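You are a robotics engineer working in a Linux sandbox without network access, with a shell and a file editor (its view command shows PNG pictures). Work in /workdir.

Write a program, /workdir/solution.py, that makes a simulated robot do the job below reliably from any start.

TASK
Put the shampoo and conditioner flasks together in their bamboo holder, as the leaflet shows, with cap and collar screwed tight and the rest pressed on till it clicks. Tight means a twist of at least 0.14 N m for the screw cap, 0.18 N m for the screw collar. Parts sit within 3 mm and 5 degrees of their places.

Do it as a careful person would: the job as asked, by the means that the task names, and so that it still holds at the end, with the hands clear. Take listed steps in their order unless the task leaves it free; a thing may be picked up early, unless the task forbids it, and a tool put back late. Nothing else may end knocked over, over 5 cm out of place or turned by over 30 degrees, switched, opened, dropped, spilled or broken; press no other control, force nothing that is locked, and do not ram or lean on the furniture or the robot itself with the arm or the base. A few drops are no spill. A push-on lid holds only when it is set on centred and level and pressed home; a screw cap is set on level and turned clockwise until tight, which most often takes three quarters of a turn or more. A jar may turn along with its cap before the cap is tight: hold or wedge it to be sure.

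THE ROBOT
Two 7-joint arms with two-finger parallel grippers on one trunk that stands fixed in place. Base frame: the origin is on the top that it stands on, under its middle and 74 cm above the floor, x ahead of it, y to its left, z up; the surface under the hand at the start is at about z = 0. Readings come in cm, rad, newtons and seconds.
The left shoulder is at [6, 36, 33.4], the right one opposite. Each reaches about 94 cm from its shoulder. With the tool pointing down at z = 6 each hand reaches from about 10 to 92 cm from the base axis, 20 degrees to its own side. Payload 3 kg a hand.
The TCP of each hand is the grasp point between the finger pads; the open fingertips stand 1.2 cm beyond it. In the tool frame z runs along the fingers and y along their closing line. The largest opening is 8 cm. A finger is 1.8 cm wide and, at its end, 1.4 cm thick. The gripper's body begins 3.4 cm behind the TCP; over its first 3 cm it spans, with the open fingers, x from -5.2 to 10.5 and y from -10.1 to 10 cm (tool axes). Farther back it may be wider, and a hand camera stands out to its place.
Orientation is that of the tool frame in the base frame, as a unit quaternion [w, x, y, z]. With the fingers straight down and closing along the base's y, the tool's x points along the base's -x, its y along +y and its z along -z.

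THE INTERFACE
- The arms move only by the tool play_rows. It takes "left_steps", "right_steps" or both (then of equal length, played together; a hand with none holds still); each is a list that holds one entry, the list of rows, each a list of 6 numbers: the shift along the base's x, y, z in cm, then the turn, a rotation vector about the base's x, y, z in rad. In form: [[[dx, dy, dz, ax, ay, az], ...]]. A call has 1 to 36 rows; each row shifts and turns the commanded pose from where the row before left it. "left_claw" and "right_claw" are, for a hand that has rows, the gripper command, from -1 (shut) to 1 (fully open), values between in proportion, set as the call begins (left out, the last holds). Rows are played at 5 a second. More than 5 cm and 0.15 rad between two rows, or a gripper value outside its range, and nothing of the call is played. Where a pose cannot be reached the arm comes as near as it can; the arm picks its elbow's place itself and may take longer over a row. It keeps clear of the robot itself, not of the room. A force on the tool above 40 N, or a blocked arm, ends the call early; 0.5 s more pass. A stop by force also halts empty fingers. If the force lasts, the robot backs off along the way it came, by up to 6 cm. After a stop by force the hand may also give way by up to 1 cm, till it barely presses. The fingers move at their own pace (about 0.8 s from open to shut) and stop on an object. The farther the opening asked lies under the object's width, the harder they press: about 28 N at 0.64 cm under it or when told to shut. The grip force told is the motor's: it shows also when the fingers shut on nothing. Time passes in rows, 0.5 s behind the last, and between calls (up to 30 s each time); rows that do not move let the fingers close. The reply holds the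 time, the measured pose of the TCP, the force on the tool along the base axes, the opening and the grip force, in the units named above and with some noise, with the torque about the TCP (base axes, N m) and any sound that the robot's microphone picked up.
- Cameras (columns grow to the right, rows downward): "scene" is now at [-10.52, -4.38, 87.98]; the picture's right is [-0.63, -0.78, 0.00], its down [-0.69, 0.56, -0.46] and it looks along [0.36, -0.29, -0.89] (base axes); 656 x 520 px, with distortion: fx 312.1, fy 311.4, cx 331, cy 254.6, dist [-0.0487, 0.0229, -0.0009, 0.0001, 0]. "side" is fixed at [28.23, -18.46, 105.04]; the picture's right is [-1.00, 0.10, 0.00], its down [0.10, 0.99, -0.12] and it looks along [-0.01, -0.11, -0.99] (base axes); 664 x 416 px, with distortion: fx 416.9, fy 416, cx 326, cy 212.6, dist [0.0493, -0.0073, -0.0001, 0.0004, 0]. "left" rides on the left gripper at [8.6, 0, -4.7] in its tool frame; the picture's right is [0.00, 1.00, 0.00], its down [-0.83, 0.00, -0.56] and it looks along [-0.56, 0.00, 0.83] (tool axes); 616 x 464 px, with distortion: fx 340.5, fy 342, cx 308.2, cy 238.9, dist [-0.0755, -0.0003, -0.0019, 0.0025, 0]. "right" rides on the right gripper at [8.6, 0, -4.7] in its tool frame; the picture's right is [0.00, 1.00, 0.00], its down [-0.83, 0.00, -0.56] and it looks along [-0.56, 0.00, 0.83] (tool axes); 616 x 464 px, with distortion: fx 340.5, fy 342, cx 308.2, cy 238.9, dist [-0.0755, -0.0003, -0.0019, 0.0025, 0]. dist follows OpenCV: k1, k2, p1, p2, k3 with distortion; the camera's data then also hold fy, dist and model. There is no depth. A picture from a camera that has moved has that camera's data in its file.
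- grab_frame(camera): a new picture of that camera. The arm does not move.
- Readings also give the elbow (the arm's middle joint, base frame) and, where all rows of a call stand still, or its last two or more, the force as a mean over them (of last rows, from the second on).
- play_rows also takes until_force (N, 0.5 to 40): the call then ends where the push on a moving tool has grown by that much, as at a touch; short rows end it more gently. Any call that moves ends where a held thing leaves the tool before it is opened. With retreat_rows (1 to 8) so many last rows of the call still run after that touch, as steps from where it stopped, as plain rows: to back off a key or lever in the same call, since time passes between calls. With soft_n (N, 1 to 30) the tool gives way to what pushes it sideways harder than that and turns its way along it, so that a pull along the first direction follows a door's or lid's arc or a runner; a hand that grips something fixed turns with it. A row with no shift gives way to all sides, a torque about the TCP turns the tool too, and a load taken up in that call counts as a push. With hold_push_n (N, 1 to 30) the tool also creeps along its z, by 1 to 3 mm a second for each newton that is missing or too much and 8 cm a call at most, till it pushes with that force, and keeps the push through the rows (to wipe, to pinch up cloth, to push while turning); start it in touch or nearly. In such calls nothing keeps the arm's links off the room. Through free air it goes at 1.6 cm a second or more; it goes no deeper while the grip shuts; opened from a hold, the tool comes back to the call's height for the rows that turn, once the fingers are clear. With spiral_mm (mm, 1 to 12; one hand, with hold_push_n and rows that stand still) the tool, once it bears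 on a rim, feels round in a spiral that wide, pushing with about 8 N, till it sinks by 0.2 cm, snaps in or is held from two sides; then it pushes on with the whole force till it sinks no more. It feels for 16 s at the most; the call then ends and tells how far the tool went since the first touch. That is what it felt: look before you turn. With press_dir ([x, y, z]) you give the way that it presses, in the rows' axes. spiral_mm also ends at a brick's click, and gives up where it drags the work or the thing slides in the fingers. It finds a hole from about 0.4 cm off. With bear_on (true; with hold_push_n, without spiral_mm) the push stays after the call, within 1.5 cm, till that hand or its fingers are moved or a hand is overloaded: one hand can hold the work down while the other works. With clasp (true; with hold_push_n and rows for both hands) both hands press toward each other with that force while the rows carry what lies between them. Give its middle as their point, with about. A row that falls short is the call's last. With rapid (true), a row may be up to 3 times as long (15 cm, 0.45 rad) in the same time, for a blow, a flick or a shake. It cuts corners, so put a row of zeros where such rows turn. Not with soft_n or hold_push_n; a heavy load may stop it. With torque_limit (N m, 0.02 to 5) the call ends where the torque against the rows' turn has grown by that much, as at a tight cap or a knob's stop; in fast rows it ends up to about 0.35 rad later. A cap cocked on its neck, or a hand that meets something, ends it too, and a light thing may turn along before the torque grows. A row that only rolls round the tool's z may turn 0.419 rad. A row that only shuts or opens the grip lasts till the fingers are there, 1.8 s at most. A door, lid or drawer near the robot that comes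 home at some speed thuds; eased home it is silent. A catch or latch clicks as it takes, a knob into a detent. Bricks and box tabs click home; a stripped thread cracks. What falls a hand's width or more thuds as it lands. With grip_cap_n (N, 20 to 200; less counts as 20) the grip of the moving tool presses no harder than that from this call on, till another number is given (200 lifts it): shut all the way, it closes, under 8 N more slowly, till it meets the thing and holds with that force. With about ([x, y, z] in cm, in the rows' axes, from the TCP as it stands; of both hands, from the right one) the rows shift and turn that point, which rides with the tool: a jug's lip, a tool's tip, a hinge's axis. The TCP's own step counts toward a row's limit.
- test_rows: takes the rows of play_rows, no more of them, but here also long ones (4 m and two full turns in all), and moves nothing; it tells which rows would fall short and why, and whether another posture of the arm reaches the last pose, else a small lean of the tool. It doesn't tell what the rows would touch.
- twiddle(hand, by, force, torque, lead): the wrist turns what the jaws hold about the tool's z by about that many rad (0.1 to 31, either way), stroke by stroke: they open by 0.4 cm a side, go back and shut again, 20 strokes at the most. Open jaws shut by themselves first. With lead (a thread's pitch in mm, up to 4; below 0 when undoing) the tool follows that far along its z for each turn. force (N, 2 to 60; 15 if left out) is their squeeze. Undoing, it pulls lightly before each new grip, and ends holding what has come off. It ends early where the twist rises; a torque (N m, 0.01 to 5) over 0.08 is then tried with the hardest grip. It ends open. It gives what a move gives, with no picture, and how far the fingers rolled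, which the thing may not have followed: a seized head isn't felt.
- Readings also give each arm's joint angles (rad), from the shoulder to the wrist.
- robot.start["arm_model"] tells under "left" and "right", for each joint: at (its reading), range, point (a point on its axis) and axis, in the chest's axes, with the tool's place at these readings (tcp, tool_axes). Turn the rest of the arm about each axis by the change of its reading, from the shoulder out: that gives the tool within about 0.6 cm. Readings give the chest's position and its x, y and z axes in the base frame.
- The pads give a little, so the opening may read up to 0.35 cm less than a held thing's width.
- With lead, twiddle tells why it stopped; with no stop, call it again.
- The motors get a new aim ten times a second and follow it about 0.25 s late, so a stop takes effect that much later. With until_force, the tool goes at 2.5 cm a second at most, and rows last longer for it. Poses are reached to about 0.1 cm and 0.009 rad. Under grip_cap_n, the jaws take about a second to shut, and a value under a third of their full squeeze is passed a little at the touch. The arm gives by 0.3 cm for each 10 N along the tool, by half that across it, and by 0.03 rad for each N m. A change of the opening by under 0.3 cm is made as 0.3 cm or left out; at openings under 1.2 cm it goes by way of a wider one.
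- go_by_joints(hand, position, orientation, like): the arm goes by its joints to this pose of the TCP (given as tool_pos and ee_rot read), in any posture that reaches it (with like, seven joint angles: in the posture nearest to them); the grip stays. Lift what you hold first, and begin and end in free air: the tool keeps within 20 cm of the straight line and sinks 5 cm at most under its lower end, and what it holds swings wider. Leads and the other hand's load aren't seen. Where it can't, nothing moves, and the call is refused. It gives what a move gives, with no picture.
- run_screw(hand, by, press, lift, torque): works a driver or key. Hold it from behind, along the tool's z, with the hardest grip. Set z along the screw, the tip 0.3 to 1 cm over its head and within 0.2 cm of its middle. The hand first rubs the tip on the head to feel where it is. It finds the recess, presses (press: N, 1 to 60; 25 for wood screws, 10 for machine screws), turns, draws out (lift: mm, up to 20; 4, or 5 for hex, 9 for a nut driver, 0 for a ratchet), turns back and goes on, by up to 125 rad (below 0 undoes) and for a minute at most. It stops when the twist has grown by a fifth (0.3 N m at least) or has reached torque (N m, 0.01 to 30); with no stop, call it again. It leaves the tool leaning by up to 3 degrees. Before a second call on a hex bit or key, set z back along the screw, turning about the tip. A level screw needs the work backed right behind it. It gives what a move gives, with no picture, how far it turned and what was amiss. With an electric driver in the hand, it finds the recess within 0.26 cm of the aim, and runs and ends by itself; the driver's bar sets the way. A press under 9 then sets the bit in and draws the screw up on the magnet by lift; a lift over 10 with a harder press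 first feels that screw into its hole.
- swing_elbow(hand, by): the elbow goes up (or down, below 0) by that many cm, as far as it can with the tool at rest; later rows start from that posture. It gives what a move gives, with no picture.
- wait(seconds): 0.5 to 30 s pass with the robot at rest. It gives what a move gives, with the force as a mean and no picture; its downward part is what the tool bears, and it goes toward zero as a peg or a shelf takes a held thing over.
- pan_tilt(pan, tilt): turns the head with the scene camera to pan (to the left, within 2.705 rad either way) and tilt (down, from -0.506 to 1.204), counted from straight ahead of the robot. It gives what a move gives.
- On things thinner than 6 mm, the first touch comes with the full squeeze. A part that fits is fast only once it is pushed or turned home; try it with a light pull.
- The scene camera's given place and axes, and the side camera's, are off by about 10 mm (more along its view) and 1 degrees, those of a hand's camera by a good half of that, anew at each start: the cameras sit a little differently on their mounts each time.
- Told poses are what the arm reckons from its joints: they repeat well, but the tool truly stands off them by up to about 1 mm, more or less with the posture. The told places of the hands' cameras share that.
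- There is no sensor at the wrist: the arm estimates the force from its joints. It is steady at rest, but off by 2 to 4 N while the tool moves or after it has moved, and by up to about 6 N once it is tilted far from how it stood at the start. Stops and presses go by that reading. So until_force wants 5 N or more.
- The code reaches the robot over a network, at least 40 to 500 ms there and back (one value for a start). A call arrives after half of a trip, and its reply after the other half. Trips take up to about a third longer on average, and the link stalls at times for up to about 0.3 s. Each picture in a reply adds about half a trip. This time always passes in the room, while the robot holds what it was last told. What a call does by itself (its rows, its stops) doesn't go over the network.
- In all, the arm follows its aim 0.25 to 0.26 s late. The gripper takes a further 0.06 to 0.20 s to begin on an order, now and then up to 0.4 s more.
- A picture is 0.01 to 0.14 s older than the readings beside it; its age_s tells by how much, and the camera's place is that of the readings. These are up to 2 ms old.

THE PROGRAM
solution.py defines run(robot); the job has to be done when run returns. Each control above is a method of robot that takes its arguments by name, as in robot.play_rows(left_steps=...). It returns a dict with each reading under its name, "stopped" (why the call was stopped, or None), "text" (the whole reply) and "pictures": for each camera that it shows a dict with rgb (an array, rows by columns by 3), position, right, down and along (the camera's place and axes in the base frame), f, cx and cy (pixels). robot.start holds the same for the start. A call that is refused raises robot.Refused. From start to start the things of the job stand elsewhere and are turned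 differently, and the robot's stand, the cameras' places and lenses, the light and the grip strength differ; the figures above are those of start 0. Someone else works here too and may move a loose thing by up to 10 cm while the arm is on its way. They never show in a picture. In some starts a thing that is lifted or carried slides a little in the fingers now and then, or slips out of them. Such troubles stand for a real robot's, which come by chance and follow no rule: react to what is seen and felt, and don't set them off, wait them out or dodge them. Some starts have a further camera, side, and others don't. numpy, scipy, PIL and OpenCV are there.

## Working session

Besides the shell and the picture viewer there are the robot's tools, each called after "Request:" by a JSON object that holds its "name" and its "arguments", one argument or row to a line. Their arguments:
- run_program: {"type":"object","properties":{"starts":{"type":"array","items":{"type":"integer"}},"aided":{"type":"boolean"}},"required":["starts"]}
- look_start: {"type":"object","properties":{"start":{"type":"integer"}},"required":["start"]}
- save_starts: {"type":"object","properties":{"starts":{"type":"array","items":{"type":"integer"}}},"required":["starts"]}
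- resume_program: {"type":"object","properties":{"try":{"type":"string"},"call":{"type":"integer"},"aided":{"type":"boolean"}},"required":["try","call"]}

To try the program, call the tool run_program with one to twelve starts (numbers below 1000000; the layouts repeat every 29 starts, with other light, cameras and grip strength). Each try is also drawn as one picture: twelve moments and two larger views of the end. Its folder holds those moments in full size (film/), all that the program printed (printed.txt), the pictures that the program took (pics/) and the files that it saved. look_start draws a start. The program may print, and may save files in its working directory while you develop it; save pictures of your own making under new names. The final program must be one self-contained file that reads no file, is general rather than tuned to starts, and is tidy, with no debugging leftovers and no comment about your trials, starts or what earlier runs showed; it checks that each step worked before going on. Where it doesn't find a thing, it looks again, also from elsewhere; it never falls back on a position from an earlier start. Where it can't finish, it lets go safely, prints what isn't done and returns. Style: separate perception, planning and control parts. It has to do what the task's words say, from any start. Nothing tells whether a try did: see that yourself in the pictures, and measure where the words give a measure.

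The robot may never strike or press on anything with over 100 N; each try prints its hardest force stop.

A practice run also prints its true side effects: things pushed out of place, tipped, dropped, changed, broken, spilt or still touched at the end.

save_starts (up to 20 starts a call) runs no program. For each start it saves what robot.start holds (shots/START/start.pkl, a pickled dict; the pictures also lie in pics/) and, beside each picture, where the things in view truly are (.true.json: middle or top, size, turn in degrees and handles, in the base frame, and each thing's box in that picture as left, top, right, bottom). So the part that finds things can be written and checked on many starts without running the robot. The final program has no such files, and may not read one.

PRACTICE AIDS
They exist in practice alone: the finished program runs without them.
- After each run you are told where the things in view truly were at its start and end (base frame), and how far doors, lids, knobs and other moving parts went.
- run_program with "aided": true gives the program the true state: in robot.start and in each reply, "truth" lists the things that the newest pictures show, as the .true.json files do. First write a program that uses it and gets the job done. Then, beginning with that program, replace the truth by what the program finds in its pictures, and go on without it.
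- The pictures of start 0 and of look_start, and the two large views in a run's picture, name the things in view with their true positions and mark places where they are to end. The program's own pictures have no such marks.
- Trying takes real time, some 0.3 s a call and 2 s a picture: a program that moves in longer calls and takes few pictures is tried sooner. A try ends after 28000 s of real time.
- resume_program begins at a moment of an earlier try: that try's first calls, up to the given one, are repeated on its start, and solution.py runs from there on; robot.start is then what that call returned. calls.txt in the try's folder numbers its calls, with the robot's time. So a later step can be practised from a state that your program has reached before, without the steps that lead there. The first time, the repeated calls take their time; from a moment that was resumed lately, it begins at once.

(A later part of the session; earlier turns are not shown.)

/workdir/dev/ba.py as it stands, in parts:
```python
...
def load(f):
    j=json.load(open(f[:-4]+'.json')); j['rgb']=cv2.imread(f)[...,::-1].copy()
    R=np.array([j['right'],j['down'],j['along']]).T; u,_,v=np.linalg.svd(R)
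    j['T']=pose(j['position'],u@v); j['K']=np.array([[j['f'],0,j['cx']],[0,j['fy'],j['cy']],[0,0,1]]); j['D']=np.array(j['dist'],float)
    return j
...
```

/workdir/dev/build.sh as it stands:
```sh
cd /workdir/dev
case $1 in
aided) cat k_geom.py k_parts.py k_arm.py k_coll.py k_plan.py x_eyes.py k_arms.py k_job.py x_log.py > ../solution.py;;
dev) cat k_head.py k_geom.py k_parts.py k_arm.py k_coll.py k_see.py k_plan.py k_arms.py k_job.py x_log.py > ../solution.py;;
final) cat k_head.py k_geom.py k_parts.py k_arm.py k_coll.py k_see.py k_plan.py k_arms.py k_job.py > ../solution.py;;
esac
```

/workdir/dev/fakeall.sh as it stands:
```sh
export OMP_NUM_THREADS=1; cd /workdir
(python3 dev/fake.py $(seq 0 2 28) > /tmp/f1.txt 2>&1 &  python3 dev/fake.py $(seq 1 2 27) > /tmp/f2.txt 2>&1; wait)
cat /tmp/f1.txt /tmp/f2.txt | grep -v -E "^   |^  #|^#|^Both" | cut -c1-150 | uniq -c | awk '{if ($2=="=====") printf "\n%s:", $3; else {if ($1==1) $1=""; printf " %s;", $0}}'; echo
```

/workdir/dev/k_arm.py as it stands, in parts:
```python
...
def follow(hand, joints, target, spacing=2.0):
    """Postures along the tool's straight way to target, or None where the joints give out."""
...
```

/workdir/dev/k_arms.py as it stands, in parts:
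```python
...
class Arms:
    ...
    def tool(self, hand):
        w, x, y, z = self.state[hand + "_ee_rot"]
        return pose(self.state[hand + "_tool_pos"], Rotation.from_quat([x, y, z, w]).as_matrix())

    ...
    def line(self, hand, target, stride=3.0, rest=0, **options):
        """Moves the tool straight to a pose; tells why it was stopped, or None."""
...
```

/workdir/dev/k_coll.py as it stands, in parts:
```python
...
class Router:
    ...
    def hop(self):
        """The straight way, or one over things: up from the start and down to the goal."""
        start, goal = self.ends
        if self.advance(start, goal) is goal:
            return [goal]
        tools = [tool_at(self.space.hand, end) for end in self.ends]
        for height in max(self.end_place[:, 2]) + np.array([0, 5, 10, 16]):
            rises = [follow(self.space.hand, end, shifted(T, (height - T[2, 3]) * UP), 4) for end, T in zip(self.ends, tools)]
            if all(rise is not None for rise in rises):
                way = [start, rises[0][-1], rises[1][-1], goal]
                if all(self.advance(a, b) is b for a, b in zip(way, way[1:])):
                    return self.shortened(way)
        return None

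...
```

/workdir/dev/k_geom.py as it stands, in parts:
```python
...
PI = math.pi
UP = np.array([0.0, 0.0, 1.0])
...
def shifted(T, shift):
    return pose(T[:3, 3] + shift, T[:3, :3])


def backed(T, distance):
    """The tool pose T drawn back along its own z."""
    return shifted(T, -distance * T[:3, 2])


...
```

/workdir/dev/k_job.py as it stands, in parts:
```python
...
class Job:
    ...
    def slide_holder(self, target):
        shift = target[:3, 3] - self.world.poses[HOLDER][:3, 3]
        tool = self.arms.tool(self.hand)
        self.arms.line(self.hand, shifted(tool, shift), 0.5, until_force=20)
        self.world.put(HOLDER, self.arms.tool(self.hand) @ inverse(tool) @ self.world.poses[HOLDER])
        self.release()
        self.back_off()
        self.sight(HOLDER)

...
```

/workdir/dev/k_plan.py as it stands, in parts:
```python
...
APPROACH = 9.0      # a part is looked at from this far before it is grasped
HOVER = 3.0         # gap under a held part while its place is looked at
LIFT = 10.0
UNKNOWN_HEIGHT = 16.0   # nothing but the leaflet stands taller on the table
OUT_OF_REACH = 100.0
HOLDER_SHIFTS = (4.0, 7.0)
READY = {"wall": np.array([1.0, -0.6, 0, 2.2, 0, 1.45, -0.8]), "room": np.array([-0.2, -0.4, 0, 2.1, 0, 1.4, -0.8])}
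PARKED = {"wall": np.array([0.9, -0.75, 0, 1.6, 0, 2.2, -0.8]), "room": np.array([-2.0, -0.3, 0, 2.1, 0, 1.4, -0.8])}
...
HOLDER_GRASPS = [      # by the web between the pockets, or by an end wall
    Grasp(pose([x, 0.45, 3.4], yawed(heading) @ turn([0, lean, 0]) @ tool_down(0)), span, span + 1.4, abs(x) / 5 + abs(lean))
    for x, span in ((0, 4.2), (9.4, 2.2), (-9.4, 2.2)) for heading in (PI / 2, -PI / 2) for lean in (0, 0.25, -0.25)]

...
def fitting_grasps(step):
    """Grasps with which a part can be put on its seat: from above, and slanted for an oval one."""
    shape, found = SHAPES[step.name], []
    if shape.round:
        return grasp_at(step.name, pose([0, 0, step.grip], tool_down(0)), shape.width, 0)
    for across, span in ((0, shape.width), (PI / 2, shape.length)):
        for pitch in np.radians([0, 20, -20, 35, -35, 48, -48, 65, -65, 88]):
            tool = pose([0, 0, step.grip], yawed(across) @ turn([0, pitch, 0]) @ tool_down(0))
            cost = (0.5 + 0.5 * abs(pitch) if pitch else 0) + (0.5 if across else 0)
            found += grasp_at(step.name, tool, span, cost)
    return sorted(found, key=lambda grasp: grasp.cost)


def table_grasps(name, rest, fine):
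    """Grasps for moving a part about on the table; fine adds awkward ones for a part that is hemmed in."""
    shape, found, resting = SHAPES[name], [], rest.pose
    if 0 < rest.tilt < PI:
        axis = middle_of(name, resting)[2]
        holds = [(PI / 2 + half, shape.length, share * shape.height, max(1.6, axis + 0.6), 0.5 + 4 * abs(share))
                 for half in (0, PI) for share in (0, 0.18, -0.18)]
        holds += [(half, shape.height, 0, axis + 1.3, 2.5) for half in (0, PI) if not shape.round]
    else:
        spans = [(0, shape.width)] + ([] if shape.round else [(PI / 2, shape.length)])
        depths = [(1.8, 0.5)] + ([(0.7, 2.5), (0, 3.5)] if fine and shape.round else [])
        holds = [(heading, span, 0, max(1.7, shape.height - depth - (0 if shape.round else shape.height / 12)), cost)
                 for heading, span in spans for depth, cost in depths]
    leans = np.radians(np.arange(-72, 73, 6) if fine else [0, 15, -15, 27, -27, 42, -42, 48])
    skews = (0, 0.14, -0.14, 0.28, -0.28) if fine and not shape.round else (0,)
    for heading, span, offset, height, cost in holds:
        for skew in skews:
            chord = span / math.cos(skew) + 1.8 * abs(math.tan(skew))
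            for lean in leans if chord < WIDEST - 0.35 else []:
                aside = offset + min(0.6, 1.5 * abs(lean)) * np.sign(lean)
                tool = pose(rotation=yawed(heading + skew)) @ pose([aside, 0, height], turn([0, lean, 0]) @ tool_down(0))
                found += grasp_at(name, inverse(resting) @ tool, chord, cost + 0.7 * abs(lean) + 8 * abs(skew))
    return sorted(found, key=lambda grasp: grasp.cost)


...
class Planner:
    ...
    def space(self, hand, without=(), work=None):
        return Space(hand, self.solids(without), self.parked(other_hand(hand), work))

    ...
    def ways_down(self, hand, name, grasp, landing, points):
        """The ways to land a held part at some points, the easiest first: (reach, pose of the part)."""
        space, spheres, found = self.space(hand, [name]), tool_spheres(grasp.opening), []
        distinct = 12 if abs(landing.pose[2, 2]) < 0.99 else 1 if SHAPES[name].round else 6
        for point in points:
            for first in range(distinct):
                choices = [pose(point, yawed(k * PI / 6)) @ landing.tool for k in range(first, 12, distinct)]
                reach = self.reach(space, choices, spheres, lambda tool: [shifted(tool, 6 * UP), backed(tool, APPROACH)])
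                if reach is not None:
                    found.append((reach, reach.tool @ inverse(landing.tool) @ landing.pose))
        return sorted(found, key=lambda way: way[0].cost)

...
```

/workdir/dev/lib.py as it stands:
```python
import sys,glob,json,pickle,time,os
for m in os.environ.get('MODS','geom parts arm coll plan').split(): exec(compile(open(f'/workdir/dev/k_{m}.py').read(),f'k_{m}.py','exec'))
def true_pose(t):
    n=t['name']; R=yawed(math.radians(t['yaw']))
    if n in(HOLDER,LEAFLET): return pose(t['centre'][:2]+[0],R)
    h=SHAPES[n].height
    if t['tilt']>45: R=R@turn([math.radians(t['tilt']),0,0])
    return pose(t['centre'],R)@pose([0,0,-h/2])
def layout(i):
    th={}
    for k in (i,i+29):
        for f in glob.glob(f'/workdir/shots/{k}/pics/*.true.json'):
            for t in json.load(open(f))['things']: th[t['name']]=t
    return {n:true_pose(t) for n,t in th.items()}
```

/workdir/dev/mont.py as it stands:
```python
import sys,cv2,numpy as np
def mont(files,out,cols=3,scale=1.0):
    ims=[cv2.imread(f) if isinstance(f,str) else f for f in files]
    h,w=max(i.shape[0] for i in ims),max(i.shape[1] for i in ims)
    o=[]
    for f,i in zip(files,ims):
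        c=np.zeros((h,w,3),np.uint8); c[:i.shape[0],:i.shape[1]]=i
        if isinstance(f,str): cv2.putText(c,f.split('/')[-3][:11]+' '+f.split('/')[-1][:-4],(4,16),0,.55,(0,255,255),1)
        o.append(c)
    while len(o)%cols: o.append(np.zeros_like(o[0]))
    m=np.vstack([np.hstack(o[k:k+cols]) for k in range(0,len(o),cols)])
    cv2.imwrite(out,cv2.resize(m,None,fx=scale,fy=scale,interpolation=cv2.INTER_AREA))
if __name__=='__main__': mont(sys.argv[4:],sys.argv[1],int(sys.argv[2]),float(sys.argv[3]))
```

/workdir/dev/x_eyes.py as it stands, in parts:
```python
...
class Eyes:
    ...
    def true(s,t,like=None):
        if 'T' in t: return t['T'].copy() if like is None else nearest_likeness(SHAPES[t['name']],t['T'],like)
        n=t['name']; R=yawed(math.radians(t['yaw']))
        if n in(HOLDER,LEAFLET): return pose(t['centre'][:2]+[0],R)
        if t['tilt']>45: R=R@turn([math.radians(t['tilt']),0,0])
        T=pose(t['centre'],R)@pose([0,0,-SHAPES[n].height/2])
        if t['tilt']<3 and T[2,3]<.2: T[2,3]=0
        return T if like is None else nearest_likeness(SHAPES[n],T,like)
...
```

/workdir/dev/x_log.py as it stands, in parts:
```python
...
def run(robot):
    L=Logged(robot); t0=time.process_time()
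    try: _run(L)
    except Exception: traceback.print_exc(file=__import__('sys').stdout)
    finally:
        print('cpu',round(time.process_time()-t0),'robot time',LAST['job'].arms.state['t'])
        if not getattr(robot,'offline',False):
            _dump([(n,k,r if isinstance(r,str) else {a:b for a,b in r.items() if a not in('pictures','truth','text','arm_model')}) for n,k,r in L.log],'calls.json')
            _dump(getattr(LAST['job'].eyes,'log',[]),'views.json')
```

```bash
cd /workdir; ls runs/014_start11; cut -c1-200 runs/014_start11/printed.txt | head -42; echo; grep -v "in hand\|on seat\|confirm\|until_force': 14" runs/014_start15/printed.txt | cut -c1-190 | head -90
```

```text
calls.txt
film
film.png
pics
printed.txt
solution.py
#0 t=0.0 survey 
#6 t=9.7 calibrate 
#6 t=9.7 look_at 
#8 t=12.1 look_at 
#11 t=17.0 look_at 
#14 t=23.2 look_at 
#17 t=28.5 carry_out tall flask top left cost 1.6 lean 0 at [ 43.  -29.    2.7] spot [28.  -9.2  2.1]
  #22 play_rows left {'until_force': 14.0} t=54.1 p=[42.97, -29.01, 2.64] F=[-0.2, -0.2, 2.1] o=8.01  
#26 t=58.4 put_down 
   in hand tall flask top [ 0.04 -0.03 -0.21] 91 90
  #34 play_rows left {'until_force': 6.0} t=72.1 p=[28.01, -6.04, 2.5] F=[-1.4, -0.2, 1.5] o=6.72 stopped in row 6 TOUCH 
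#37 t=74.6 carry_out flask holder left cost 2.3 lean 0 at [ 30.8 -33.4   3.4] spot [ 28.3 -34.6   0. ]
  #44 play_rows left {'until_force': 14.0} t=101.4 p=[30.67, -33.47, 3.4] F=[-1.2, 0.1, 2.5] o=3.64  
  #48 play_rows left {'until_force': 20} t=104.7 p=[30.9, -32.94, 3.4] F=[-0.6, 6.4, 4.0] o=2.27 stopped in row 3 TOUCH 
#51 t=107.3 carry_out flask holder left cost 2.5 lean 0 at [ 30.9 -33.    3.4] spot [ 28.4 -34.2   0. ]
  #56 play_rows left {'until_force': 14.0} t=124.2 p=[30.82, -33.03, 3.33] F=[-0.6, 0.2, 0.9] o=3.56  
  #59 play_rows left {'until_force': 20} t=127.8 p=[31.85, -30.87, 3.25] F=[1.9, 7.8, 2.0] o=2.27 stopped in row 8 TOUCH 
#62 t=130.4 carry_out flask holder left cost 1.6 lean 0 at [ 25.5 -37.8   3.4] spot [ 27.8 -34.6   0. ]
  #69 play_rows left {'until_force': 14.0} t=149.2 p=[25.55, -37.68, 3.42] F=[-1.1, 0.7, 0.4] o=5.57  
  #73 play_rows left {'until_force': 20} t=154.0 p=[26.68, -35.18, 3.26] F=[1.4, 4.4, 1.2] o=4.34 stopped in row 9 TOUCH 
#76 t=156.6 carry_out flask holder left cost 0.7 lean 14 at [ 26.7 -35.2   3.4] spot [ 29. -32.   0.]
  #81 play_rows left {'until_force': 14.0} t=175.6 p=[26.55, -35.15, 3.33] F=[-0.1, 0.7, 1.2] o=5.63  
shampoo flask: the flask holder is not in the grip as it should be
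#86 t=180.6 carry_out flask holder left cost 0.7 lean 14 at [ 26.7 -35.2   3.4] spot [ 29. -32.   0.]
  #91 play_rows left {'until_force': 14.0} t=196.9 p=[26.6, -35.2, 3.39] F=[-0.4, 0.0, 0.0] o=5.66  
shampoo flask: the flask holder is not in the grip as it should be
#96 t=201.6 carry_out flask holder left cost 0.7 lean 14 at [ 26.7 -35.1   3.4] spot [ 29.  -31.9   0. ]
  #101 play_rows left {'until_force': 14.0} t=217.7 p=[26.57, -35.1, 3.32] F=[-0.5, 0.3, 1.5] o=5.66  
shampoo flask: the flask holder is not in the grip as it should be
#105 t=221.6 carry_out flask holder left cost 0.8 lean 14 at [ 26.6 -35.1   3.4] spot [ 28.9 -31.9   0. ]
  #110 play_rows left {'until_force': 14.0} t=237.5 p=[26.49, -35.1, 3.3] F=[-0.4, 0.0, 2.4] o=5.63  
shampoo flask: the flask holder is not in the grip as it should be
#115 t=242.7 carry_out flask holder left cost 0.8 lean 14 at [ 26.6 -35.    3.4] spot [ 28.9 -31.8   0. ]
  #120 play_rows left {'until_force': 14.0} t=258.7 p=[26.61, -35.0, 3.39] F=[-0.7, 0.2, 2.7] o=5.66  
shampoo flask: the flask holder is not in the grip as it should be
#124 t=262.6 carry_out flask holder left cost 0.8 lean 14 at [ 26.6 -35.    3.4] spot [ 28.9 -31.8   0. ]
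  #129 play_rows left {'until_force': 14.0} t=277.9 p=[26.55, -34.9, 3.26] F=[0.1, 0.5, 1.6] o=5.66  
shampoo flask: the flask holder is not in the grip as it should be
#134 t=283.0 carry_out flask holder left cost 0.8 lean 14 at [ 26.6 -35.    3.4] spot [ 28.9 -31.8   0. ]
  #139 play_rows left {'until_force': 14.0} t=298.4 p=[26.44, -34.94, 3.26] F=[0.8, -0.1, 2.6] o=5.66  
shampoo flask: the flask holder is not in the grip as it should be
#143 t=302.9 carry_out flask holder left cost 0.8 lean 14 at [ 26.5 -35.    3.4] spot [ 28.8 -31.8   0. ]

#0 t=0.0 survey 
#6 t=10.5 calibrate 
#6 t=10.5 look_at 
#8 t=12.2 look_at 
#10 t=15.7 look_at 
#12 t=21.7 look_at 
#14 t=23.7 carry_out short flask top left cost 1.4 lean 0 at [ 20.7 -25.8   1.7] spot [ 54. -22.   0.]
#24 t=41.7 put_down 
  #32 play_rows left {'until_force': 6.0} t=55.1 p=[53.89, -21.92, 1.79] F=[-1.1, -0.3, 0.2] o=4.17 stopped in row 7 TOUCH 
#35 t=57.7 carry_out shampoo flask left cost 0.9 lean 20 at [25.5  1.  12.2] spot None
#44 t=72.8 fit shampoo flask
  #49 play_rows left {'until_force': 7.0} t=81.2 p=[21.23, -10.57, 13.4] F=[0.7, -0.2, 1.9] o=4.2 stopped in row 15 TOUCH 
#52 t=83.6 carry_out conditioner flask left cost 0.6 lean 0 at [ 45.3 -33.   12.2] spot None
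#61 t=95.3 fit conditioner flask
  #70 play_rows left {'until_force': 7.0} t=111.3 p=[28.29, -18.15, 13.57] F=[-0.7, -0.2, 1.9] o=4.14 stopped in row 15 TOUCH 
#73 t=113.6 carry_out neck plug left cost 5.0 lean 0 at [20.3  8.4  2.2] spot None
#83 t=127.8 fit neck plug
  #93 play_rows left {'until_force': 7.0} t=145.6 p=[20.87, -10.59, 17.86] F=[0.1, 0.2, 1.5] o=2.21 stopped in row 9 TOUCH 
  #94 play_rows left {'hold_push_n': 30.0} t=147.2 p=[20.95, -10.79, 17.63] F=[-1.8, 2.8, 29.1] o=2.21  ['heard: snap']
#97 t=150.4 carry_out inner vial left cost 0.2 lean 0 at [35.5 -6.8  5.2] spot None
#106 t=161.2 fit inner vial
  #113 play_rows left {'until_force': 7.0} t=171.9 p=[28.31, -17.95, 19.79] F=[0.6, -0.2, 0.2] o=2.36 stopped in row 13 TOUCH 
  #114 play_rows left {'hold_push_n': 30.0} t=173.5 p=[28.32, -18.16, 18.01] F=[-2.3, 2.2, 22.4] o=2.36  
#117 t=177.1 press_again inner vial
  #122 play_rows left {'until_force': 7.0} t=183.0 p=[28.38, -18.01, 18.73] F=[-0.5, -0.8, 0.1] o=0.0 stopped in row 7 TOUCH 
  #123 play_rows left {'hold_push_n': 30.0} t=184.6 p=[28.4, -18.24, 18.69] F=[-3.7, 4.0, 31.1] o=0.0  
  #124 play_rows left {'until_force': 5} t=185.8 p=[28.37, -18.08, 18.73] F=[0.2, -1.6, 2.6] o=0.0 stopped in row 3 TOUCH 
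#127 t=188.7 carry_out screw cap left cost 3.0 lean 0 at [19.1 14.2  2. ] spot None
#136 t=202.7 fit screw cap
  #138 play_rows left {} t=208.2 p=[33.04, -3.32, 24.39] F=[-2.0, 0.5, -1.7] o=0.0 stopped in row 10 (left hand): the held thing left the tool; the commanded pose is now the measured one ['h
screw cap: the screw cap slipped out of the fingers
#138 t=208.2 look_at 
#140 t=211.8 carry_out screw cap right cost 11.6 lean 27 at [ 75.1 -41.4   2.1] spot [34. -6.  0.]
#143 t=223.0 calibrate 
#143 t=223.0 look_at 
#145 t=225.1 look_at 
#147 t=229.8 look_at 
#149 t=232.1 look_at 
#151 t=234.3 carry_out screw cap right cost 10.4 lean 27 at [ 75.1 -41.4   2.1] spot [34. -6.  0.]
#161 t=251.0 put_down 
  #174 play_rows right {'until_force': 6.0} t=277.3 p=[34.2, -5.97, 2.59] F=[2.2, 0.0, -1.3] o=2.9 stopped in row 6 TOUCH 
#177 t=279.7 carry_out screw cap left cost 1.5 lean 0 at [35.1 -6.   2. ] spot None
#189 t=300.9 fit screw cap
  #196 play_rows left {'until_force': 7.0} t=312.4 p=[21.25, -10.5, 17.81] F=[-1.1, -0.6, 0.8] o=2.93 stopped in row 11 TOUCH 
  #199 twiddle left {'by': 15} t=374.8 p=[21.16, -10.51, 17.25] F=[0.3, -1.1, 0.6] o=4.55 the twist at the wrist rose to the torque asked for ['fingers rolled: 12.322', 'strokes: 7']
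#201 t=376.0 carry_out nozzle insert right cost 4.6 lean 15 at [ 62.6 -31.    1.7] spot [34. -6.  0.]
#213 t=397.9 put_down 
  #219 play_rows right {'until_force': 6.0} t=409.0 p=[34.4, -6.01, 1.63] F=[1.3, -0.5, -0.9] o=2.32 stopped in row 6 TOUCH 
#222 t=411.3 carry_out nozzle insert left cost 1.4 lean 0 at [34.  -6.   2.1] spot None
#234 t=431.2 fit nozzle insert
  #242 play_rows left {'until_force': 7.0} t=442.4 p=[28.39, -18.02, 19.48] F=[0.2, 0.0, 1.8] o=1.14 stopped in row 8 TOUCH 
  #243 play_rows left {'hold_push_n': 30.0} t=443.9 p=[28.44, -18.18, 19.01] F=[-4.2, 3.7, 29.7] o=1.14  ['heard: snap']
#246 t=447.3 carry_out screw collar left cost 5.7 lean 27 at [ 19.  -39.1   1.7] spot [34. -6.  0.]
#257 t=462.9 put_down 
  #268 play_rows left {'until_force': 6.0} t=482.6 p=[34.66, -6.02, 1.75] F=[0.0, -0.3, 2.9] o=3.58 stopped in row 6 TOUCH 
#271 t=485.0 carry_out screw collar left cost 0.2 lean 0 at [34.1 -5.9  1.6] spot None
#281 t=498.4 fit screw collar
  #287 play_rows left {'until_force': 7.0} t=509.9 p=[28.38, -18.09, 17.34] F=[-0.7, 0.4, 1.0] o=3.62 stopped in row 16 TOUCH 
  #292 twiddle left {'by': 15} t=574.6 p=[28.33, -17.98, 17.05] F=[-0.4, -0.4, -0.1] o=5.53 the twist at the wrist rose to the torque asked for ['fingers rolled: 12.828', 'strokes: 7']
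#294 t=575.8 carry_out oval compartment left cost 13.2 lean 12 at [ 11.5 -22.4   2.7] spot [29.9 -1.9  2.1]
#305 t=596.9 put_down 
  #317 play_rows left {'until_force': 6.0} t=621.3 p=[29.5, -1.2, 2.62] F=[-0.9, 1.1, 2.0] o=6.92 stopped in row 7 TOUCH 
#320 t=623.5 carry_out oval compartment left cost 7.8 lean 27 at [29.3 -0.9  2.7] spot [19.4  5.7  2.1]
#329 t=640.3 put_down 
  #336 play_rows left {'until_force': 6.0} t=650.8 p=[18.88, 6.5, 2.73] F=[-0.4, 0.4, 3.1] o=6.75 stopped in row 7 TOUCH 
#339 t=653.1 carry_out oval compartment right cost 3.5 lean 25 at [18.   8.1  2.1] spot None
#351 t=674.5 fit oval compartment
  #365 play_rows right {'until_force': 7.0} t=696.0 p=[21.43, -10.29, 17.7] F=[1.2, 0.2, 0.3] o=6.7 stopped in row 14 TOUCH 
  #366 play_rows right {'hold_push_n': 30.0} t=697.6 p=[21.52, -10.18, 17.66] F=[0.0, -0.6, 29.7] o=6.7  
  #373 play_rows right {'until_force': 7.0} t=706.7 p=[21.33, -10.22, 17.69] F=[0.5, -1.5, 0.1] o=6.7 stopped in row 14 TOUCH 
  #374 play_rows right {'hold_push_n': 10, 'spiral_mm': 4} t=723.8 p=[21.3, -10.11, 17.7] F=[1.7, -1.4, 7.5] o=6.7  ['the right tool went since the first touch: [-0.05, 0.07, 0.03]']
  #375 play_rows right {'hold_push_n': 30.0} t=725.5 p=[21.37, -10.01, 17.61] F=[1.3, -5.3, 31.0] o=6.7  
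  #382 play_rows right {'until_force': 7.0} t=735.0 p=[21.45, -10.33, 17.69] F=[-0.7, -1.2, -0.2] o=6.7 stopped in row 14 TOUCH 
  #383 play_rows right {'hold_push_n': 10, 'spiral_mm': 4} t=752.0 p=[21.18, -10.25, 17.67] F=[1.7, -1.4, 7.9] o=6.7  ['the right tool went since the first touch: [-0.27, -0.01, -0.03]']
  #384 play_rows right {'hold_push_n': 30.0} t=753.5 p=[21.34, -10.08, 17.53] F=[1.0, 0.3, 29.8] o=6.69  
oval compartment: the oval compartment did not go on
#385 t=755.3 put_down 
  #392 play_rows right {} t=769.4 p=[34.07, -5.95, 8.47] F=[1.3, 0.2, 0.0] o=4.83 stopped in row 4 (right hand): the held thing left the tool; the commanded pose is now the measured one 
oval compartment: the oval compartment slipped out of the fingers
#394 t=771.6 look_at 
#396 t=773.1 carry_out oval compartment right cost 5.3 lean 0 at [34.6 -2.5  2.7] spot [18.   5.3  2.1]
#405 t=787.8 put_down 
  #411 play_rows right {'until_force': 6.0} t=797.5 p=[17.98, 8.12, 2.66] F=[0.3, 1.5, -1.4] o=6.73 stopped in row 7 TOUCH 
#414 t=800.1 carry_out oval compartment right cost 2.0 lean 25 at [18.   8.1  2.1] spot None
#423 t=810.5 fit oval compartment
  #437 play_rows right {'until_force': 7.0} t=831.2 p=[21.47, -10.29, 17.43] F=[1.0, -1.4, 0.2] o=6.73 stopped in row 15 TOUCH 
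  #438 play_rows right {'hold_push_n': 30.0} t=832.8 p=[21.58, -10.14, 17.34] F=[-1.0, -3.6, 30.6] o=6.73  
  #446 play_rows right {'until_force': 7.0} t=842.5 p=[21.43, -10.33, 17.52] F=[2.3, -1.7, -0.6] o=6.73 stopped in row 14 TOUCH 
  #447 play_rows right {'hold_push_n': 10, 'spiral_mm': 4} t=859.7 p=[21.38, -10.38, 17.52] F=[-1.0, -1.7, 4.0] o=6.73  ['the right tool went since the first touch: [-0.04, -0.02, 0.03]']
  #448 play_rows right {'hold_push_n': 30.0} t=861.3 p=[21.42, -10.25, 17.32] F=[-3.1, -3.4, 31.6] o=6.73  
```

```bash
cd /workdir && python3 - <<'EOF'
import json
c=json.load(open('runs/014_start11/calls.json'))
for i in list(range(44,66))+list(range(80,86)):
    n,k,r=c[i]
    if isinstance(r,str) or 'left_tool_pos' not in r: print(i,n); continue
    print(i,n,{a:b for a,b in k.items() if 'steps' not in a and a not in('like','orientation','position')},r['left_tool_pos'],r['left_opening'],r['left_ft_force'],(r['stopped'] or '')[:60])
EOF
```

```text
Traceback (most recent call last):
  File "<stdin>", line 2, in <module>
FileNotFoundError: [Errno 2] No such file or directory: 'runs/014_start11/calls.json'
```

```bash
cd /workdir && sed -i "s/if not getattr(robot,'offline',False):/if getattr(robot,'offline',False) is not True:/" dev/x_log.py; awk '/#294 /,/#508 /' runs/014_start15/printed.txt | grep "in hand\|fit\|put_down\|slipped\|go on" | cut -c1-120; grep "in hand" runs/014_start4/printed.txt runs/014_start15/printed.txt | awk '{print $(NF-1),$NF}' | tr '\n' ';'; grep -h "in hand" runs/014_start28/printed.txt; ls runs/014_start15/pics | grep png | tr '\n' ' ' | sed 's/.png//g;s/_left/l/g;s/_right/r/g'
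```

```text
#305 t=596.9 put_down 
   in hand oval compartment [-0.49 -0.3   0.09] 92 90
#329 t=640.3 put_down 
   in hand oval compartment [0.11 0.04 0.12] 90 90
#351 t=674.5 fit oval compartment
   in hand oval compartment [-0.09 -0.06  0.33] 1 0
   in hand oval compartment [ 0.    0.07 -0.07] 1 0
   in hand oval compartment [0.02 0.01 0.01] 1 0
   in hand oval compartment [-0.06 -0.04  0.05] 2 0
oval compartment: the oval compartment did not go on
#385 t=755.3 put_down 
oval compartment: the oval compartment slipped out of the fingers
#405 t=787.8 put_down 
   in hand oval compartment [ 0.05 -0.03 -0.04] 90 90
#423 t=810.5 fit oval compartment
   in hand oval compartment [-0.2   0.04  0.14] 0 0
   in hand oval compartment [ 0.04 -0.06  0.04] 0 0
   in hand oval compartment [-0.05  0.05 -0.05] 1 0
   in hand oval compartment [ 0.04 -0.03  0.01] 0 0
   in hand oval compartment [-0.    0.01 -0.01] 3 0
oval compartment: the oval compartment did not go on
#458 t=891.4 put_down 
   in hand oval compartment [-0.04  0.04  0.05] 91 90
#479 t=919.7 fit oval compartment
oval compartment: the oval compartment slipped out of the fingers
#491 t=938.6 put_down 
   in hand oval compartment [-1.15 -1.97 -0.07] 131 90
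0 0;0 0;0 0;0 0;0 0;0 0;5 0;4 0;0 0;0 0;0 0;0 0;0 0;0 0;1 0;0 0;0 0;31 31;0 0;0 0;0 0;1 0;0 0;92 90;90 90;1 0;1 0;1 0;2 0;90 90;0 0;0 0;1 0;0 0;3 0;91 90;131 90;110 103;1 0;0 0;0 0;0 0;   in hand conditioner flask [-0.02  0.01 -0.04] 0 0
   in hand shampoo flask [-0.01 -0.   -0.07] 89 89
   in hand shampoo flask [-0.14  0.02 -0.09] 89 89
   in hand shampoo flask [0.07 0.   0.01] 179 0
   in hand shampoo flask [-0.06 -0.02  0.07] 179 0
   in hand shampoo flask [ 0.05 -0.   -0.  ] 179 1
   in hand shampoo flask [-3.04  0.04  0.32] 178 0
   in hand shampoo flask [0.02 0.04 0.29] 103 104
   in hand shampoo flask [0.12 0.02 0.03] 178 0
   in hand shampoo flask [-0.07  0.09  0.02] 178 0
   in hand shampoo flask [ 0.06 -0.05  0.02] 178 0
   in hand shampoo flask [ 0.07 -0.07 -0.27] 175 0
   in hand shampoo flask [-0.1   0.05  0.02] 104 104
   in hand shampoo flask [-0.    0.   -0.04] 178 0
   in hand shampoo flask [ 0.03 -0.05 -0.  ] 178 0
   in hand shampoo flask [0.02 0.05 0.17] 180 0
000l 000r 000_scene 000_side 002_scene 007_scene 009l 012l 015l 017l 022l 026l 037l 043l 047l 051l 057l 064l 068l 071l 082l 090l 095l 098l 109l 119l 122l 125l 133l 142l 145l 153l 156l 160l 168l 174r 176r 178r 180r 185r 188r 204r 209r 216l 219l 228l 236l 242r 245r 253r 258r 265l 268l 275l 284l 288l 291l 305l 310l 314l 318l 325l 335l 340l 343l 357l 362l 365l 368l 377l 382l 388r 391r 402r 406r 413r 423r 442r 445r 448r 455r 460r 464r 467r 476r 480r 488r 491r 500r 513r 519r 522r 525r 531r 534r 537r 546r 552r 556r 559r 569r 574r 579r 582r 598r 606r 610r 613r 623r 629r 635l 638l 647l 651l 659l 
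```

```bash
cd /workdir && P=runs/014_start15/pics; python3 dev/mont.py /tmp/m1.png 3 0.8 $P/423_right.png $P/442_right.png $P/448_right.png $P/455_right.png $P/464_right.png $P/476_right.png $P/522_right.png $P/531_right.png $P/610_right.png
```

```text
(no output)
```

View /tmp/m1.png

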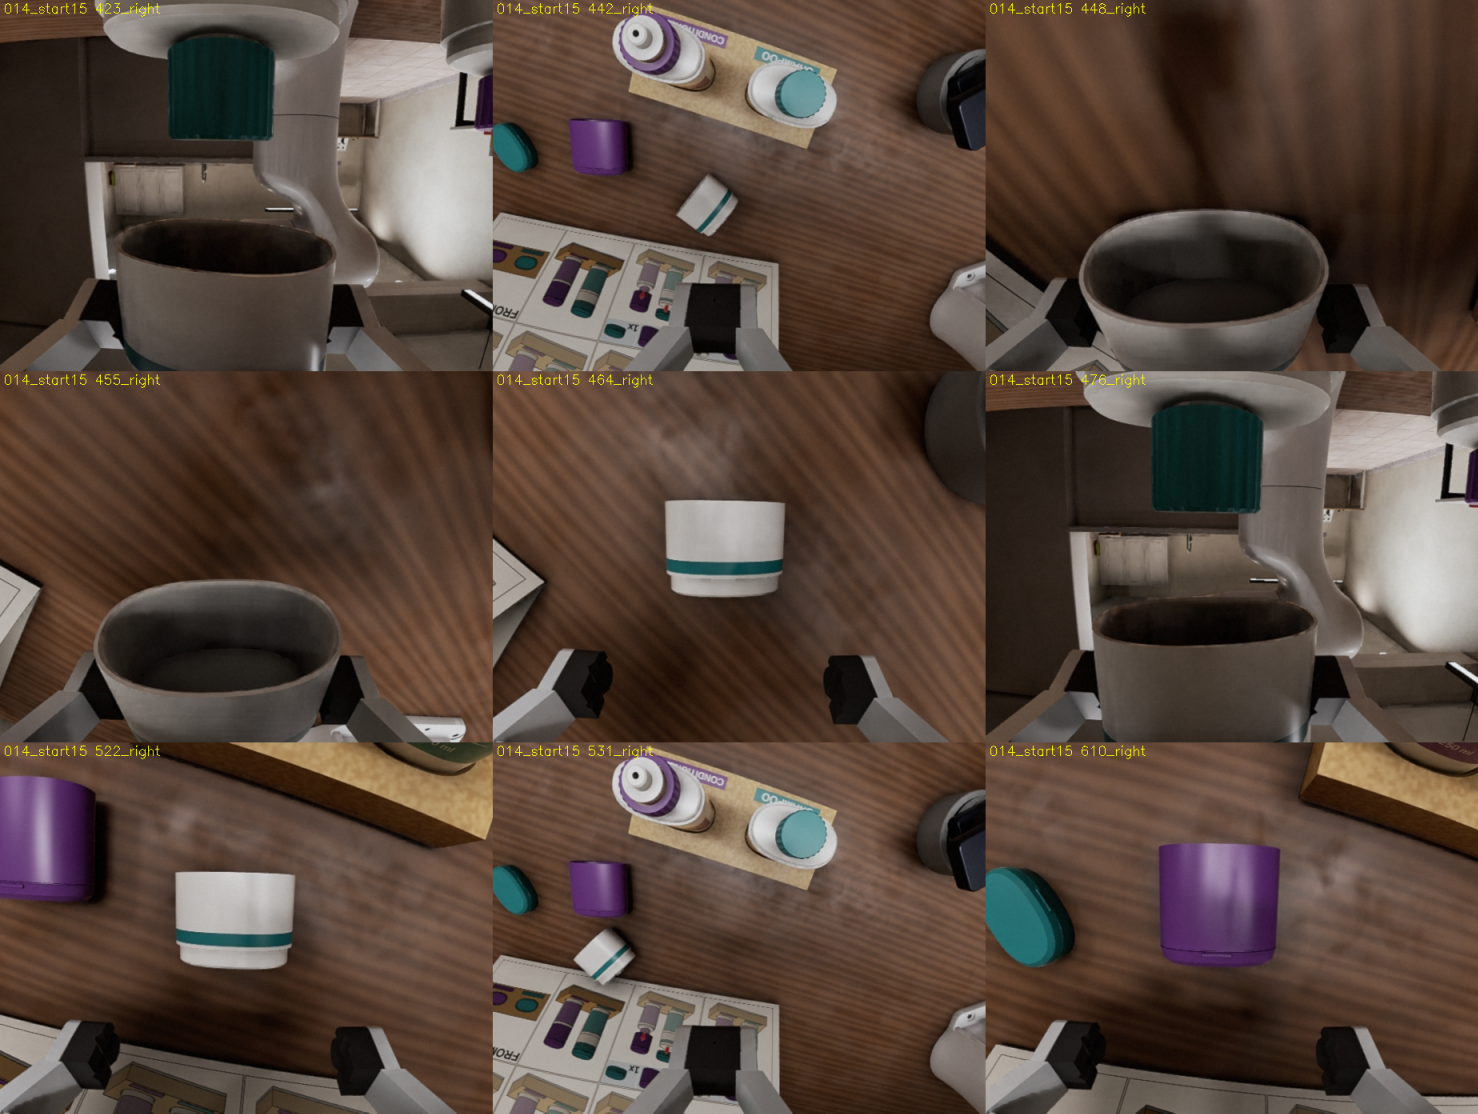

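```bash
cd /workdir && python3 - <<'EOF'
s=open('dev/k_plan.py').read()
s=s.replace("LIFT = 10.0","LIFT = 5.0")
s=s.replace("cost = (0.5 + 0.5 * abs(pitch) if pitch else 0) + (0.5 if across else 0)","cost = (0.5 + 0.5 * abs(pitch) if pitch else 0) + (END_GRIP if across else 0)")
s=s.replace("OUT_OF_REACH = 100.0\n","OUT_OF_REACH = 100.0\nEND_GRIP = 9.0      # cost of gripping an oval by its ends, between which it tends to twist\n")
s=s.replace("spans = [(0, shape.width)] + ([] if shape.round else [(PI / 2, shape.length)])","spans = [(0, shape.width, 0)] + ([] if shape.round else [(PI / 2, shape.length, END_GRIP / 3)])")
s=s.replace("""shape.height / 12)), cost)
                 for heading, span in spans for depth, cost in depths]""","""shape.height / 12)), cost + extra)
                 for heading, span, extra in spans for depth, cost in depths]""")
s=s.replace("[shifted(tool, 6 * UP), backed(tool, APPROACH)]","[shifted(tool, 4 * UP), backed(tool, APPROACH)]")
s=s.replace("for x, span in ((0, 4.2), (9.4, 2.2), (-9.4, 2.2))","for x, span in ((0, 4.6), (9.4, 2.4), (-9.4, 2.4))").replace("span, span + 1.4, abs(x)","span, span + 1.1, abs(x)")
open('dev/k_plan.py','w').write(s)
s=open('dev/k_coll.py').read()
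s=s.replace('''        for height in max(self.end_place[:, 2]) + np.array([0, 5, 10, 16]):
            rises = [follow(self.space.hand, end, shifted(T, (height - T[2, 3]) * UP), 4) for end, T in zip(self.ends, tools)]
''','''        for height in np.arange(min(self.end_place[:, 2]) + 4, max(self.end_place[:, 2]) + 22, 4):
            rises = [follow(self.space.hand, end, shifted(T, max(0, height - T[2, 3]) * UP), 4)
                     for end, T in zip(self.ends, tools)]
''')
open('dev/k_coll.py','w').write(s)
s=open('dev/k_job.py').read()
s=s.replace('''        self.arms.line(self.hand, shifted(tool, shift), 0.5, until_force=20)
''','''        self.arms.line(self.hand, shifted(tool, 0.5 * UP), 0.5)
        self.arms.line(self.hand, shifted(tool, shift + 0.5 * UP), 0.5, until_force=25)
        self.arms.line(self.hand, shifted(self.arms.tool(self.hand), -0.5 * UP), 0.25)
''')
open('dev/k_job.py','w').write(s)
EOF
cat shots/28/pics/000_scene.true.json | python3 -c "
import json,sys
for t in json.load(sys.stdin)['things']:
    if t['tilt']>20: print(t)"; python3 - <<'EOF'
import cv2
ims=[cv2.imread('/workdir/runs/014_start28/pics/%s.png'%n) for n in ('009_left','012_left','015_left')]
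import numpy as np
cv2.imwrite('/tmp/m1.png',np.hstack([i for i in ims if i is not None]))
EOF
timeout 560 bash dev/fakeall.sh
```

```text
{'name': 'shampoo flask', 'centre': [24.5, -32.2, 2.0], 'size': [6.8, 4.2, 15.1], 'yaw': -75.0, 'tilt': 89, 'foot_top_z': [-0.4, 4.5], 'box': [371, 248, 409, 294]}
{'name': 'oval compartment', 'centre': [25.7, 5.8, 2.1], 'size': [6.8, 4.2, 5.4], 'yaw': 174.0, 'tilt': 90, 'foot_top_z': [0.0, 4.2], 'box': [257, 289, 278, 315]}
{'name': 'tall flask top', 'centre': [66.2, -29.5, 2.1], 'size': [6.8, 4.2, 6.4], 'yaw': 72.0, 'tilt': 90, 'foot_top_z': [0.0, 4.2], 'box': [328, 160, 348, 181]}

0:  FELL 3->0;  FELL 0->90;  FELL 6->0;  cpu 39 robot time 713.9;
2:  FELL 10->0;  cpu 34 robot time 601.3;
4:  FELL 6->0;  cpu 31 robot time 611.6;
6:       2 FELL 0->90;  cpu 35 robot time 641.3;
8:  FELL 10->0;  FELL 0->90;  FELL 6->0;  cpu 40 robot time 721.3;
10:  FELL 10->0;  FELL 8->0;  cpu 29 robot time 704.6;
12:  FELL 0->90;  FELL 10->0;  FELL 0->90;  FELL 6->0;  cpu 37 robot time 692.5;
14:  FELL 0->90;  cpu 19 robot time 525.8;
16:  FELL 10->0;  cpu 20 robot time 581.4;
18:  FELL 0->90;  FELL 9->0;  FELL 0->90;  FELL 6->0;  cpu 31 robot time 713.2;
20:  FELL 10->0;  FELL 0->90;  FELL 6->0;  short flask top: no clear route for the right arm;  cpu 33 robot time 652.0;
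22:  FELL 10->0;  cpu 23 robot time 641.1;
24:  FELL 10->0;  FELL 8->0;  cpu 33 robot time 693.8;
26:  FELL 0->90;  cpu 24 robot time 543.3;
28:  FELL 0->89;  FELL 6->0;  cpu 35 robot time 738.3;
1:  FELL 0->90;  cpu 28 robot time 593.6;
3:       2 FELL 0->90;  cpu 42 robot time 716.6;
5:  FELL 0->90;  cpu 24 robot time 605.5;
7:  FELL 0->90;  cpu 35 robot time 674.4;
9:  FELL 5->0;  FELL 0->90;  cpu 44 robot time 744.0;
11:  FELL 0->90;  FELL 3->0;  FELL 6->0;  cpu 59 robot time 749.0;
13:  FELL 0->90;  cpu 28 robot time 554.2;
15:  FELL 0->90;  FELL 6->0;  cpu 33 robot time 650.6;
17:  FELL 10->0;  FELL 12->0;  cpu 32 robot time 692.1;
19:  FELL 0->90;  FELL 10->0;  cpu 26 robot time 574.3;
21:  FELL 10->0;  FELL 0->90;  FELL 6->0;  cpu 35 robot time 704.8;
23:  FELL 10->0;  cpu 25 robot time 688.9;
25:  FELL 0->90;  cpu 26 robot time 600.7;
27:  FELL 9->0;  cpu 31 robot time 701.3;[ WARN:0@0.015] global loadsave.cpp:275 findDecoder imread_('/workdir/runs/014_start28/pics/012_left.png'): can't open/read file: check file path/integrity
[ WARN:0@0.015] global loadsave.cpp:275 findDecoder imread_('/workdir/runs/014_start28/pics/015_left.png'): can't open/read file: check file path/integrity
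```

View /tmp/m1.png

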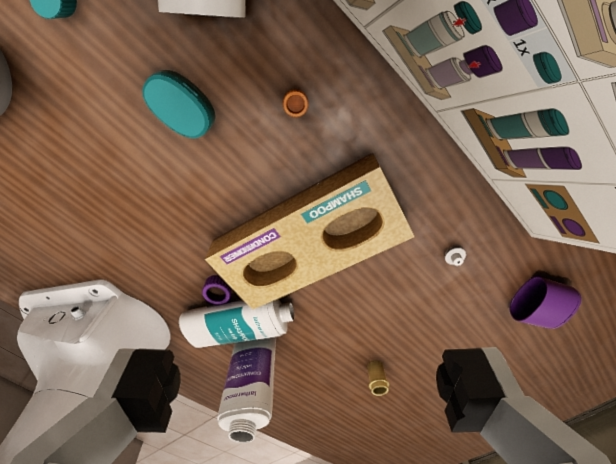

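```bash
cd /workdir && sed -i "s/    if t\['tilt'\]>45: R=R@turn(\[math.radians(t\['tilt'\]),0,0\])/    if t['tilt']>45: R=R@turn([math.radians(t['tilt'])*(-1 if n==SHAMPOO else 1),0,0])/" dev/lib.py dev/x_eyes.py && grep -n "45" dev/lib.py dev/x_eyes.py | cut -c1-140; OMP_NUM_THREADS=1 python3 dev/fake.py 28 | grep -v "^  " | cut -c1-130 | sed -n 6,16p;  bash dev/build.sh aided
```

```text
dev/lib.py:7:    if t['tilt']>45: R=R@turn([math.radians(t['tilt'])*(-1 if n==SHAMPOO else 1),0,0])
dev/x_eyes.py:21:        if t['tilt']>45: R=R@turn([math.radians(t['tilt'])*(-1 if n==SHAMPOO else 1),0,0])
#10 t=16.1 look_at 
#12 t=21.8 look_at 
#14 t=24.2 carry_out conditioner flask left cost 1.2 lean 15 at [ 26.5 -37.3  12.1] spot [ 44. -32.   0.]
#24 t=40.5 put_down 
#34 t=54.7 carry_out flask holder left cost 0.2 lean 0 at [ 34.1 -18.9   3.4] spot [ 33.9 -14.5   0. ]
#47 t=71.3 carry_out shampoo flask left cost 7.1 lean 15 at [ 27.5 -31.4   2.6] spot [ 10. -14.   0.]
#57 t=86.1 put_down 
#71 t=110.2 carry_out shampoo flask left cost 1.1 lean 0 at [ 10.  -14.   12.2] spot None
#83 t=131.2 fit shampoo flask
#96 t=157.3 confirm shampoo flask
#97 t=157.3 carry_out conditioner flask left cost 0.6 lean 0 at [ 44.  -32.   12.2] spot None
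```

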